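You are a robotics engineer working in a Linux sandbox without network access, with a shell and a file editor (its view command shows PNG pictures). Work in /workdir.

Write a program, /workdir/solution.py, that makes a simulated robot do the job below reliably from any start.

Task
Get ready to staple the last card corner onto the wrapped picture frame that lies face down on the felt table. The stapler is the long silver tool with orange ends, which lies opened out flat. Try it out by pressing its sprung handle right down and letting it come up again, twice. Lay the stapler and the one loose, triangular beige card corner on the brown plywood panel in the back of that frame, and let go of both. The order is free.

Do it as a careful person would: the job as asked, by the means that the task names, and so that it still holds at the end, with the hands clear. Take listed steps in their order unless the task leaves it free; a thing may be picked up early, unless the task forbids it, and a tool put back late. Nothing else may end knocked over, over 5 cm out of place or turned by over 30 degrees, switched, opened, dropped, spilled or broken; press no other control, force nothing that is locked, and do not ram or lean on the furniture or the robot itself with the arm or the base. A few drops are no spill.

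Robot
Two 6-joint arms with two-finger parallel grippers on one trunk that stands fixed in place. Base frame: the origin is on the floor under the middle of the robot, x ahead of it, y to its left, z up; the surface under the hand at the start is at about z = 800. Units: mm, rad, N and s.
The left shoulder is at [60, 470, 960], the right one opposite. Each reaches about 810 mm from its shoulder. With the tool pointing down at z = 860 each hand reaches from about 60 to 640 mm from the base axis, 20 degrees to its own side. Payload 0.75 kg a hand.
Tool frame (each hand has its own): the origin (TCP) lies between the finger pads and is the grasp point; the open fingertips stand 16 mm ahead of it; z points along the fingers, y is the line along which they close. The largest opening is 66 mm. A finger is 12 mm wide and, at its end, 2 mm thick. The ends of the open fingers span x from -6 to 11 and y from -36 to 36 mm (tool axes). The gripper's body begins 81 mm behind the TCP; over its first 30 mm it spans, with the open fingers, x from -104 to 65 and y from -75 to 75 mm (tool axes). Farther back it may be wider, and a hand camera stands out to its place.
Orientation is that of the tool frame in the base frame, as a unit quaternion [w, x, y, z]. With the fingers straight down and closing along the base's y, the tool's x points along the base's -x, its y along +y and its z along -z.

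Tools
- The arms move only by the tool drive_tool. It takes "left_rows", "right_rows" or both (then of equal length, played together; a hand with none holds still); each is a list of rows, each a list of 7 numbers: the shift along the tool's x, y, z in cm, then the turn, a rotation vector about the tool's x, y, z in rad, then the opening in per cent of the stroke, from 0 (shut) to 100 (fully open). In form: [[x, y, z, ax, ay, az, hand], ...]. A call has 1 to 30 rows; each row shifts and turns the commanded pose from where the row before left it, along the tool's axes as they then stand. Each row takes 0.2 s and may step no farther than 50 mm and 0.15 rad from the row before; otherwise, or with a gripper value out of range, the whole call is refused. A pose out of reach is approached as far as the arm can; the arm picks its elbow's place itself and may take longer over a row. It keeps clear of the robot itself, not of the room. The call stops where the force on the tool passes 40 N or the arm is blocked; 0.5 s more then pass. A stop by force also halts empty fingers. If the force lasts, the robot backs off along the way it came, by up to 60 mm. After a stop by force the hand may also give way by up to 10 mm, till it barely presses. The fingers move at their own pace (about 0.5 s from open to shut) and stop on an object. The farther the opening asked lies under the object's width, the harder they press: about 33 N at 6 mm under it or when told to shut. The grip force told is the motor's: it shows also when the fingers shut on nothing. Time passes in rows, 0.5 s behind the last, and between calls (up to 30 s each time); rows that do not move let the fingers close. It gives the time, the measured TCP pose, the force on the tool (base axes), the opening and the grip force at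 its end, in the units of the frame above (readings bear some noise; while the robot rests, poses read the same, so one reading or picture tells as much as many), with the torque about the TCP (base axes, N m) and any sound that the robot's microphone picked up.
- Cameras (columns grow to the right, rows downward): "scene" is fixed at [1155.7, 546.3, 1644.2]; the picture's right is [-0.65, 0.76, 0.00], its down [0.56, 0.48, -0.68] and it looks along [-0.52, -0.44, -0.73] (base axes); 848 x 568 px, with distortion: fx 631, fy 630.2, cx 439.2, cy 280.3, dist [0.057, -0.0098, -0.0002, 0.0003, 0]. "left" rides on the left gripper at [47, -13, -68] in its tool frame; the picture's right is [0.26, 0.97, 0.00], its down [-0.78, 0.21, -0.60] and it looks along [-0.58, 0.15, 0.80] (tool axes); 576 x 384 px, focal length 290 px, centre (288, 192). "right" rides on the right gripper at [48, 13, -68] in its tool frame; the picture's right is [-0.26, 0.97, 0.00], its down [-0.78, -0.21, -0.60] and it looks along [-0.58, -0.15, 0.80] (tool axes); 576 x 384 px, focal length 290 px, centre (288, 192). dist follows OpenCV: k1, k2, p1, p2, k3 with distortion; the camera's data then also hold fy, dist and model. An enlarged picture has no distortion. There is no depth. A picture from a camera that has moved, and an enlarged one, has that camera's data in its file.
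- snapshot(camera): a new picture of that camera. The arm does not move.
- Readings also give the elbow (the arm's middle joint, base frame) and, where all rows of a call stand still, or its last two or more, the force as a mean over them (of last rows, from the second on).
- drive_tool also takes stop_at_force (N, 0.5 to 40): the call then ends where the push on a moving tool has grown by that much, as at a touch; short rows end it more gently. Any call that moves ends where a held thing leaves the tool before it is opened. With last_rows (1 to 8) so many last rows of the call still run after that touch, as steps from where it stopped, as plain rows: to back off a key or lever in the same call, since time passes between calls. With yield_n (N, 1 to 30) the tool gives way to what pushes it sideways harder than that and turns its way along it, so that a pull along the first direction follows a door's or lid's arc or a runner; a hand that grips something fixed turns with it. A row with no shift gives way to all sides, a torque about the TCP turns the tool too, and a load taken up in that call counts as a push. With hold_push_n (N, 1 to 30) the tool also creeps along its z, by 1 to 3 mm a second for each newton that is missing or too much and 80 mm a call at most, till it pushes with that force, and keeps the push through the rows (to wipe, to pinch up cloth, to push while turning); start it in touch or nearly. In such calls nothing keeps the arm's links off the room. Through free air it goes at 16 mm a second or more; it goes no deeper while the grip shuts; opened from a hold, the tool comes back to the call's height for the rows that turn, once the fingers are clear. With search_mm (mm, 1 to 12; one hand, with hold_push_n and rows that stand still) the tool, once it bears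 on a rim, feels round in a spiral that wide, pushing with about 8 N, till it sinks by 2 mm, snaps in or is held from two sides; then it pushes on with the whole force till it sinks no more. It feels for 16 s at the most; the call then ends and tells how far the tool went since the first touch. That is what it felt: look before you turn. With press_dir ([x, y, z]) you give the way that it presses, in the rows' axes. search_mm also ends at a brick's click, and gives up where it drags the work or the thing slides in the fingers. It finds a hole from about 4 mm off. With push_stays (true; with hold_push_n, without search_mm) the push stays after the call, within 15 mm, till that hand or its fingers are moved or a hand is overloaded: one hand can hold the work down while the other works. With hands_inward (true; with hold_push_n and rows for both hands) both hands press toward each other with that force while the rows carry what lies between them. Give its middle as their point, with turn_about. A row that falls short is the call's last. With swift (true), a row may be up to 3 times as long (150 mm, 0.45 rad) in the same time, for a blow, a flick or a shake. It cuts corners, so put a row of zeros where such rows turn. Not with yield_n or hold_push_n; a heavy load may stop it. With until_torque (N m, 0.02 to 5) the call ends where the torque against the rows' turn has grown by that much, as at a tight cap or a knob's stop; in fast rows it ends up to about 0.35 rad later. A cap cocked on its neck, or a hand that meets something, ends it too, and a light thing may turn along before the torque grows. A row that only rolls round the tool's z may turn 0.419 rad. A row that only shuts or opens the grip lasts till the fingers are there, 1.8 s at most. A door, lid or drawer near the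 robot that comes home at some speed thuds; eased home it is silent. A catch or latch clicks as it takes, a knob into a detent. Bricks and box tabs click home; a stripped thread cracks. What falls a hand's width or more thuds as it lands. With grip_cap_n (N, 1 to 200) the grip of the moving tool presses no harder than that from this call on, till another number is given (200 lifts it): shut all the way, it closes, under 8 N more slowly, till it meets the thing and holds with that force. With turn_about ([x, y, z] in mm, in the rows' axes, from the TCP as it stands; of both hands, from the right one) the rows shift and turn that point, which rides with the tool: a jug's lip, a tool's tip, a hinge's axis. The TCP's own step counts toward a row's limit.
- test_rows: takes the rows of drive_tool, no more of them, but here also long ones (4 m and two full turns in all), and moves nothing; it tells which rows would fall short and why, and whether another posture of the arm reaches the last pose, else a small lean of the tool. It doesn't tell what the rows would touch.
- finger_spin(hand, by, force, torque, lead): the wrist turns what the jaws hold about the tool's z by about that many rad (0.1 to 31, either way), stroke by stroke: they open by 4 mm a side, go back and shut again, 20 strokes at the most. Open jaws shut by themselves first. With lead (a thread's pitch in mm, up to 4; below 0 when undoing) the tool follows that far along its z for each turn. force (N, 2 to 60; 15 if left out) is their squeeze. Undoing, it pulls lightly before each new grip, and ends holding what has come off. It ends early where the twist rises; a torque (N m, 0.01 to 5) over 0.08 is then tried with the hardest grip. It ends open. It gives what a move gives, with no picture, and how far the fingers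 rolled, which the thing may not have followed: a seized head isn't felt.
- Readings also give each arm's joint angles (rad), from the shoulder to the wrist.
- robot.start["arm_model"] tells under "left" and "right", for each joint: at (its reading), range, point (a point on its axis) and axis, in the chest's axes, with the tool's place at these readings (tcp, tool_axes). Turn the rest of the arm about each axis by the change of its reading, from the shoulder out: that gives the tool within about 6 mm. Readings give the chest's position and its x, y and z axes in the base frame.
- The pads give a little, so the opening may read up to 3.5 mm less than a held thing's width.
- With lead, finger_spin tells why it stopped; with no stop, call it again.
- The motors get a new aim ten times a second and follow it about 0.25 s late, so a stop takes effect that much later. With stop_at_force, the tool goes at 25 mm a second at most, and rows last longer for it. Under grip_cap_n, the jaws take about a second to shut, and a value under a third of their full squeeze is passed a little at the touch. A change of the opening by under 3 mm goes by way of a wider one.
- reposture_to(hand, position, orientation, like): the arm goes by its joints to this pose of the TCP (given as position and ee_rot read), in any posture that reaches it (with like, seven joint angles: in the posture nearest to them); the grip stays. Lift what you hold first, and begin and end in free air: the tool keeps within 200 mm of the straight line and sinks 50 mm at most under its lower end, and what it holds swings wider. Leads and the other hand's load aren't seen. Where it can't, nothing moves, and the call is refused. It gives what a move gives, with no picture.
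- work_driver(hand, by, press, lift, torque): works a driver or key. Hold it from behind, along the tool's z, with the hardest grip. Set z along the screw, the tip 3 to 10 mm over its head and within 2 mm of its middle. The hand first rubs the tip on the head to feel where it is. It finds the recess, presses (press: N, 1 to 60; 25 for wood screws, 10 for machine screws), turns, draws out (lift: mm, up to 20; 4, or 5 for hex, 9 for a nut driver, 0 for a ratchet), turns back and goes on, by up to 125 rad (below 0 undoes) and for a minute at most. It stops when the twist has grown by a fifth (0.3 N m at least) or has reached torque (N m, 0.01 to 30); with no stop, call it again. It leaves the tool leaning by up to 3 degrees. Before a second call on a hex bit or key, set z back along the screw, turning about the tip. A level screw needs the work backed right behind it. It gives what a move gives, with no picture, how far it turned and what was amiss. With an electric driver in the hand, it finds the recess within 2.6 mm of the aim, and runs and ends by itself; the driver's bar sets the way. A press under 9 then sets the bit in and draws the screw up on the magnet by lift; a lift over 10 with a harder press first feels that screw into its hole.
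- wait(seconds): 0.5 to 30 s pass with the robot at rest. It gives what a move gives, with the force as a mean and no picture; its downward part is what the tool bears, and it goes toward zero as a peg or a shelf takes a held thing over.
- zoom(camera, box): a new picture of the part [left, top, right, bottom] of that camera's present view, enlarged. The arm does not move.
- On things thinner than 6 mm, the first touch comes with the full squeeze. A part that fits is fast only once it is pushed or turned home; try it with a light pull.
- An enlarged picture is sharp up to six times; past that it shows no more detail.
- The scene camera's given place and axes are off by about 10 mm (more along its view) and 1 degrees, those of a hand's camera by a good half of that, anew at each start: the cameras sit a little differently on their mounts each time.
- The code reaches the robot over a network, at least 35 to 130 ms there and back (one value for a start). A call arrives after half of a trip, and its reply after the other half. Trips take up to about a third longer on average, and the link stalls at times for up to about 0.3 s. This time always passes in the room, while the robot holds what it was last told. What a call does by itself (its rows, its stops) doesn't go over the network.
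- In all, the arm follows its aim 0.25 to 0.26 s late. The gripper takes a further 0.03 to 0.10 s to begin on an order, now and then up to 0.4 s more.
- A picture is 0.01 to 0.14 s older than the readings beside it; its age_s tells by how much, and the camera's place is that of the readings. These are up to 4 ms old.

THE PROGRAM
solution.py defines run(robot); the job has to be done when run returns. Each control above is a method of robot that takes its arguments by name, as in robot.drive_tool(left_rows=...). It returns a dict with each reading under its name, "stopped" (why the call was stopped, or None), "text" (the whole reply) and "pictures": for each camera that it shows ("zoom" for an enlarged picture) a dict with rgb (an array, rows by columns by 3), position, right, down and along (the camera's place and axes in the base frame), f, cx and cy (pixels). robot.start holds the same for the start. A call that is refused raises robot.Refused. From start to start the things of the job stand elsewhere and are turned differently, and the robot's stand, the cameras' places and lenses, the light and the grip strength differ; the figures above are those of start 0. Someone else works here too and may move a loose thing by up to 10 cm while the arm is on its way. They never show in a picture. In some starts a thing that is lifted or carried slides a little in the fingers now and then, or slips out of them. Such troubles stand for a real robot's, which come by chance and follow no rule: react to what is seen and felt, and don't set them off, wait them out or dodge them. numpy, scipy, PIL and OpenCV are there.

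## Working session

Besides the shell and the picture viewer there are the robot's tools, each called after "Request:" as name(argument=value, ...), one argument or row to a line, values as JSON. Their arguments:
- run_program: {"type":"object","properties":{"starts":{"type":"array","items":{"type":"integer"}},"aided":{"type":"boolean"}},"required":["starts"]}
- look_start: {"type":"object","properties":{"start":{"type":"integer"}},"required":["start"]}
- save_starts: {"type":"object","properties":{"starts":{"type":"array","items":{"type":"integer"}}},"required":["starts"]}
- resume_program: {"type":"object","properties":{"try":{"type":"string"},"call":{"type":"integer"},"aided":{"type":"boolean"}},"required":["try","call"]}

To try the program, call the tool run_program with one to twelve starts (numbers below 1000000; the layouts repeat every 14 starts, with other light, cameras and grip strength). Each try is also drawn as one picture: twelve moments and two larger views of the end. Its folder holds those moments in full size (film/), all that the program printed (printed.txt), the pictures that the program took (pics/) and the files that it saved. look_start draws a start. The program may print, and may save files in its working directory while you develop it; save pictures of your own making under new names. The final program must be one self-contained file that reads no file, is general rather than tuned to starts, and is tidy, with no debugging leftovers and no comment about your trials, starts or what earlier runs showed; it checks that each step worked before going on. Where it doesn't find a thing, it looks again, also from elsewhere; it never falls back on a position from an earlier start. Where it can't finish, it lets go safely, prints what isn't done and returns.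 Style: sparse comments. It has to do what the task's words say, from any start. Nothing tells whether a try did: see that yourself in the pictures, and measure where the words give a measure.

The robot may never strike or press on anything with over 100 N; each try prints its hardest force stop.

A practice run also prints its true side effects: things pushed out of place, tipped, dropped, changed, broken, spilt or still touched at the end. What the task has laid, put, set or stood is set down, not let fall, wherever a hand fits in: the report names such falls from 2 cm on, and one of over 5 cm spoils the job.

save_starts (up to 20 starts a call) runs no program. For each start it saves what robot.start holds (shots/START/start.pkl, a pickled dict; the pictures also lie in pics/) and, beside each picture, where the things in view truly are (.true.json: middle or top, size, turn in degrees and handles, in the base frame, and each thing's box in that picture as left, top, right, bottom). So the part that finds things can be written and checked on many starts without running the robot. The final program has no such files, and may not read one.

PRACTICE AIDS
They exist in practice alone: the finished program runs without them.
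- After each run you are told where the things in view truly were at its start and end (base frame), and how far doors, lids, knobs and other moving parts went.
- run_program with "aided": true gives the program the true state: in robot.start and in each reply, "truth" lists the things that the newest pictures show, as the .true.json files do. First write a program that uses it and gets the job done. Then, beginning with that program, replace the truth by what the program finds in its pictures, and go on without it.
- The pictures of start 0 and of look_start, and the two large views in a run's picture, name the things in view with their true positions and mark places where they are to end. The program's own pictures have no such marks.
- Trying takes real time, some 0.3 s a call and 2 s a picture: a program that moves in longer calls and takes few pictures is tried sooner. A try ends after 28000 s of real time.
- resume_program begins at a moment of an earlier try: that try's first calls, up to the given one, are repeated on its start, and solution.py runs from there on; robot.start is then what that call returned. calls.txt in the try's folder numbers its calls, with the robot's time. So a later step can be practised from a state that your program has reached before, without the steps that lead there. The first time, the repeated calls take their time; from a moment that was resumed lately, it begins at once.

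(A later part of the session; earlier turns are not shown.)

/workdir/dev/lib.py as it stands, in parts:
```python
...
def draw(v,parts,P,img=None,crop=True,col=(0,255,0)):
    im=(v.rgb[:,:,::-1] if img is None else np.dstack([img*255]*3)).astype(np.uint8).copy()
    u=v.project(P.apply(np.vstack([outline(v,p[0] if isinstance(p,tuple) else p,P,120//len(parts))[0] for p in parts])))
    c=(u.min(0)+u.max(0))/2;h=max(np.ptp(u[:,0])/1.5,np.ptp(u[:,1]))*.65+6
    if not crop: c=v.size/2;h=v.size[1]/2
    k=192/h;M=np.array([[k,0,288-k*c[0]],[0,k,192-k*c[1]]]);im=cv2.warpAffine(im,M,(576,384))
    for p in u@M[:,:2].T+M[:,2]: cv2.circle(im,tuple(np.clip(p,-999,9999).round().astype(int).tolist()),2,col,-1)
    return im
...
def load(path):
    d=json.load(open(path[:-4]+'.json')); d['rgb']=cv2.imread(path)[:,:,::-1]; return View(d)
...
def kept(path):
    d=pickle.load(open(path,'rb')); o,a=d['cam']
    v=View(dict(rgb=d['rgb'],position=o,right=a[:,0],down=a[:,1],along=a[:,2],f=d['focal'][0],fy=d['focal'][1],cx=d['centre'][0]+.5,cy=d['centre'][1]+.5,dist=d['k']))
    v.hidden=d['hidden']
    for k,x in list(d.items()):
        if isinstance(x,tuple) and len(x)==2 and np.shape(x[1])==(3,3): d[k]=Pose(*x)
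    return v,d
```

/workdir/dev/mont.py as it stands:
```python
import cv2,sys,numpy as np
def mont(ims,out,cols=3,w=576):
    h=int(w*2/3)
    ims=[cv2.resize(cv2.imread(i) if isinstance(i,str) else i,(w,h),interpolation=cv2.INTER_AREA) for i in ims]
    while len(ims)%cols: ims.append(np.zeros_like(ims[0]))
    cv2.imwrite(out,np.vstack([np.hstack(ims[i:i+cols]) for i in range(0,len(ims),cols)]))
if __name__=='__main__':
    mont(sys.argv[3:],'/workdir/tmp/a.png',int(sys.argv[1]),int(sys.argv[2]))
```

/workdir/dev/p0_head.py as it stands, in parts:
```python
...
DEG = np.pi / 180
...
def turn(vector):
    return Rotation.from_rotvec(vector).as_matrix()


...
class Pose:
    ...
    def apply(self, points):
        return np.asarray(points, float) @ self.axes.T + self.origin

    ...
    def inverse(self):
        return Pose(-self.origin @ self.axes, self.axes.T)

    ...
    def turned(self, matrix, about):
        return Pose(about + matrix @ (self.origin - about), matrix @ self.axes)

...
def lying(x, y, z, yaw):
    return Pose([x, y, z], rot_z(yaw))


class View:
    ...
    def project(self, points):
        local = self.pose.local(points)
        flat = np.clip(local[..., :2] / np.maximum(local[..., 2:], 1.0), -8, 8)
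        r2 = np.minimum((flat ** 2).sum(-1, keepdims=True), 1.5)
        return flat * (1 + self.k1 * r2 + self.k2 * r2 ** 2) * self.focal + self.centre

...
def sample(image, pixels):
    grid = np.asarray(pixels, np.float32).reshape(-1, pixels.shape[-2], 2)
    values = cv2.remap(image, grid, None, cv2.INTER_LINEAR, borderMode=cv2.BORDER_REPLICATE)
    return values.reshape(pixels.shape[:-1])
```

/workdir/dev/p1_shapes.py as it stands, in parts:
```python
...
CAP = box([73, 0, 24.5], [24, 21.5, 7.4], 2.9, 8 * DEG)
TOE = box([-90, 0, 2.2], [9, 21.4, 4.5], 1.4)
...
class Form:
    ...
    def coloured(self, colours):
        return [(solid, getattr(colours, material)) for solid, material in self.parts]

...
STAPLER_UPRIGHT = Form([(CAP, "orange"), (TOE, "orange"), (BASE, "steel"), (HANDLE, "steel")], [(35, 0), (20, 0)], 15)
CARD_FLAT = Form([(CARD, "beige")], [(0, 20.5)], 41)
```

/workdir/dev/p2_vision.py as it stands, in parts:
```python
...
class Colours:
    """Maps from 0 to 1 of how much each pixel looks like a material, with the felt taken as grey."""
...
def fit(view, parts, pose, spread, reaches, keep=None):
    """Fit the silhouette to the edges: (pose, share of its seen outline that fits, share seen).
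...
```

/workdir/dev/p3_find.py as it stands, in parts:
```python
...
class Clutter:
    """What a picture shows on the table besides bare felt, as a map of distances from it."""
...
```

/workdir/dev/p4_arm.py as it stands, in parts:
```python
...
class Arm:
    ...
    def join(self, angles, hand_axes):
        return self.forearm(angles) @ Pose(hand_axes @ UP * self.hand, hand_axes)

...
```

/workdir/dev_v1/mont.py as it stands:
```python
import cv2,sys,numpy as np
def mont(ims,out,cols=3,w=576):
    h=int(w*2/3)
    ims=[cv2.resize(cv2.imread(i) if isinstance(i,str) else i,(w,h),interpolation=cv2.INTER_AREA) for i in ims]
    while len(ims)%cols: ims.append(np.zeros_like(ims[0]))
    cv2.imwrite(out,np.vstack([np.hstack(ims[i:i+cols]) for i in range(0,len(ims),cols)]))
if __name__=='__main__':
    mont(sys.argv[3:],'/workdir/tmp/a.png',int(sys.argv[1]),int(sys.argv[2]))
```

View /workdir/tmp/a.png

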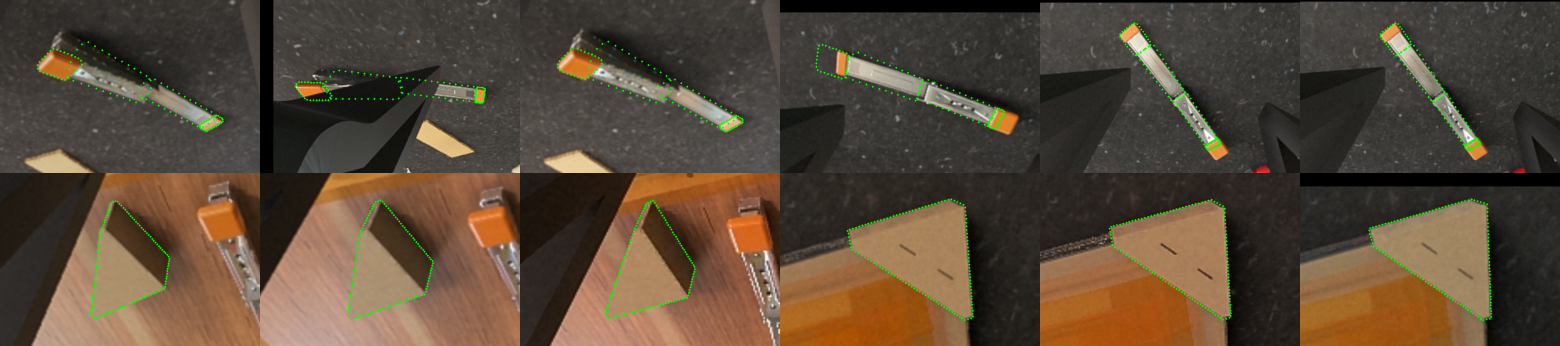

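```bash
cd /workdir/dev && cat > t11.py <<'EOF'
from lib import *
ims=[]
for n in ('14/v006','15/v014','22/v005','16/v021'):
    v,d=kept(glob.glob(f'/workdir/runs/011_start{n}*')[0]); T=lying(*d['true'][:4]); c=Colours(v)
    ims+=[draw(v,[CAP,TOE],T,crop=n=='16/v021'),draw(v,[CAP,TOE],T,c.orange,crop=n=='16/v021')]
for s in (14,15,16,17,18,20,22,23,24,25,27,5):
    r=f'/workdir/runs/011_start{s}' if s>5 else '/workdir/runs/010_start5'
    v=load(sorted(glob.glob(r+'/pics/*scene.png'))[1]); C=Clutter(v,[])
    grid = np.stack(np.meshgrid(np.arange(200), np.arange(350)), -1) * 4. + C.corner
    px=v.project(np.dstack([grid,np.full(grid.shape[:2],808)])); im=np.dstack([sample(v.rgb[...,k],px) for k in (2,1,0)])
    im[C.room==0]=im[C.room==0]*.5+[0,0,127]; ims.append(np.ascontiguousarray(im.transpose(1,0,2)[::-1,::-1][:,25:325]).astype(np.uint8))
mont(ims,'/workdir/tmp/a.png',4,330)
EOF
python3 t11.py
```

```text
(no output)
```

View /workdir/tmp/a.png

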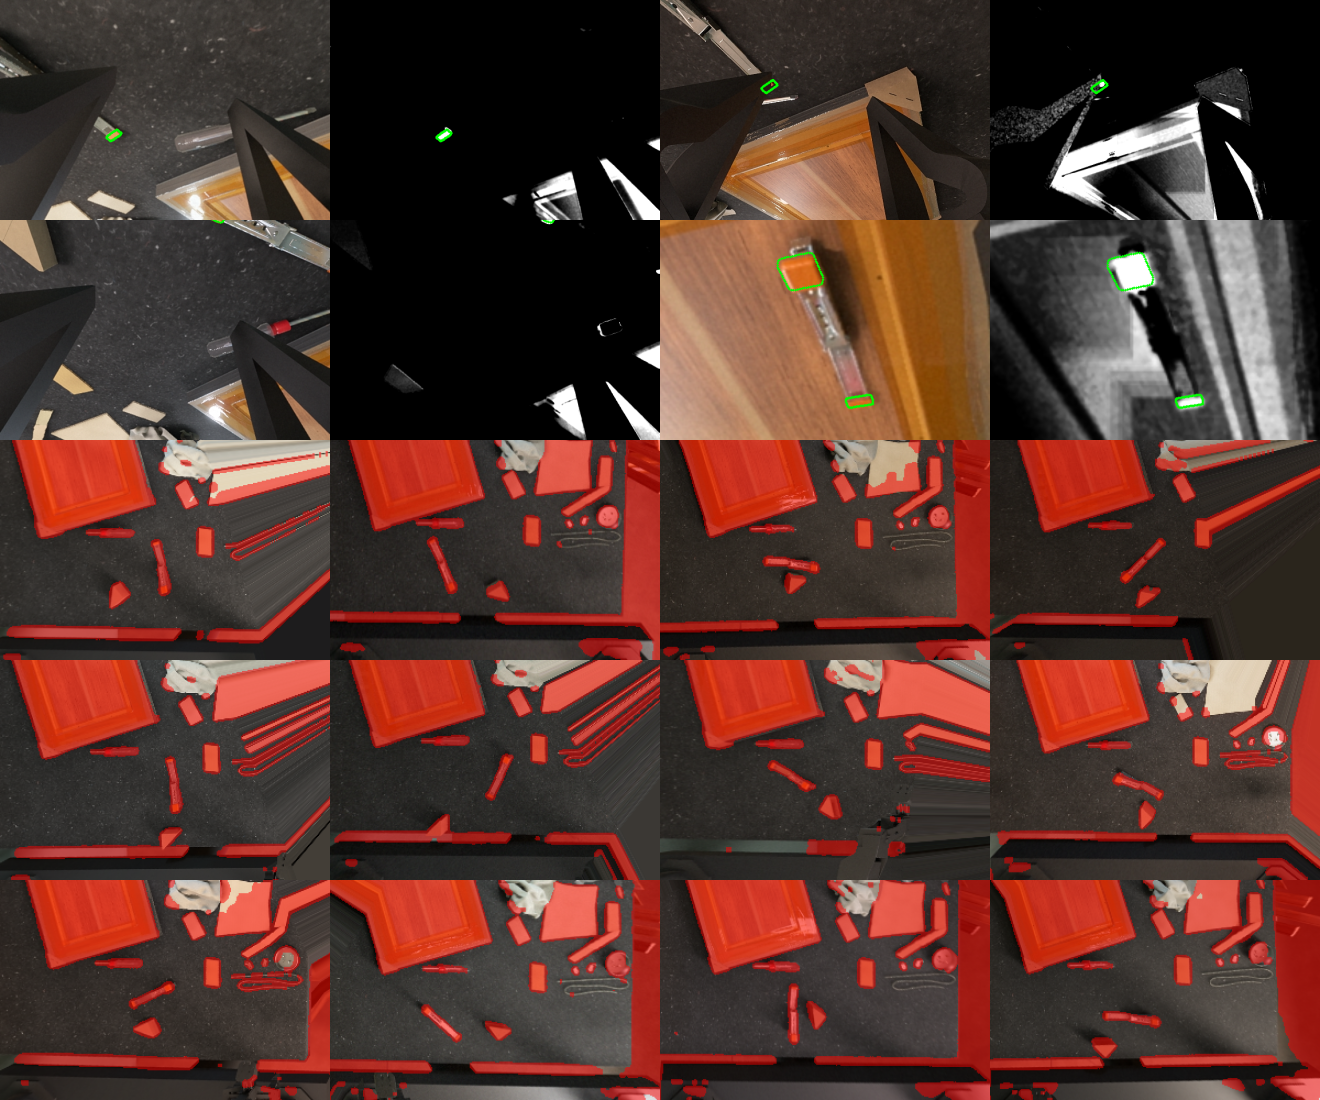

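```bash
cd /workdir/dev && cat > t18.py <<'EOF'
from lib import *
from multiprocessing import Pool
cv2.setNumThreads(1)
def one(f):
    v,d=kept(f)
    form=STAPLER_UPRIGHT if d['thing']=='stapler' else CARD_FLAT
    parts=form.coloured(Colours(v)); tool=d['tool']; P=tool@d['grasp'].inverse() if 'grasp' in d else d['pose']
    F=[]
    for a in (0,-9,9,-18,18):
        Q,q,s=fit(v,parts,P.turned(turn(tool.axes[:,1]*a*DEG),tool.origin),(4,3,4,2,3,2),(24,12,6,3,3)); F.append((q-abs(a)/150,q,s,Q,fit.detail))
    _,q,s,Q,det=max(F,key=lambda f:f[0])
    sunk=P.apply(form.foot)[:,2].min()-Q.apply(form.foot)[:,2].min()
    return f[23:-4],d['thing'],q,s,sunk,np.arccos(Q.axes[2,2])/DEG,d['true'] and d['true'][4],det,draw(v,parts,Q)
for t in ('gripped','lifted','carried'):
    R=Pool(2).map(one,sorted(glob.glob(f'/workdir/runs/{sys.argv[1]}/v*_{t}.pkl')))
    for n in ('stapler','card corner'):
        A=[r for r in R if r[1]==n]
        print(t,n,' '.join('%.1f/%d/%d(%s)'%(r[2],r[4],r[5],r[6]) for r in A))
        globals().setdefault('show',[]).extend([min(A,key=lambda r:r[2])[8],max(A,key=lambda r:r[4])[8]])
mont(show,'/workdir/tmp/a.png',4,300)
EOF
python3 t18.py '011*'
```

```text
gripped stapler 0.5/1/0(0) 0.5/2/0(1) 0.8/1/0(0) 0.3/20/8(0) 0.7/0/0(1) 0.6/0/0(0) 0.5/1/1(0) 0.8/16/5(0) 0.5/0/0(0) 0.5/0/0(0) 0.8/0/0(0) 0.6/0/0(0) 0.4/0/0(0) 0.6/2/0(0)
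gripped card corner 0.8/0/0(0) 1.0/1/2(0) 1.0/0/0(0) 1.0/0/0(0) 1.0/0/0(0) 1.0/0/1(0) 1.0/0/1(0) 1.0/0/0(0) 1.0/0/1(1) 1.0/0/1(1)
lifted stapler 0.5/1/0(0) 0.5/1/0(1) 0.8/1/0(0) 0.3/20/8(1) 0.6/0/0(1) 0.6/1/0(0) 0.5/2/1(0) 0.8/15/5(0) 0.5/0/0(0) 0.5/0/0(0) 0.7/0/1(1) 0.6/0/0(1) 0.4/0/0(0) 0.4/0/0(0)
lifted card corner 0.9/0/0(0) 1.0/1/2(1) 1.0/0/0(0) 1.0/0/0(0) 1.0/0/2(1) 1.0/0/1(0) 1.0/0/1(0) 1.0/0/1(1) 1.0/0/2(1) 1.0/0/1(1)
carried stapler 0.6/2/1(2) 0.8/1/0(0) 0.5/0/3(2) 0.6/0/1(0) 0.5/3/1(1) 0.5/3/1(1) 0.7/0/0(1) 0.5/0/0(0) 0.4/0/0(0) 0.6/1/0(0) 0.5/1/1(0) 0.6/8/3(2)
carried card corner 0.9/0/0(1) 0.8/-4/2(2) 0.9/0/0(0) 1.0/0/1(0) 0.9/-4/1(1) 1.0/0/1(1) 0.3/-1/1(1) 0.9/0/1(1) 0.9/0/1(1) 0.8/-1/6(8)
```

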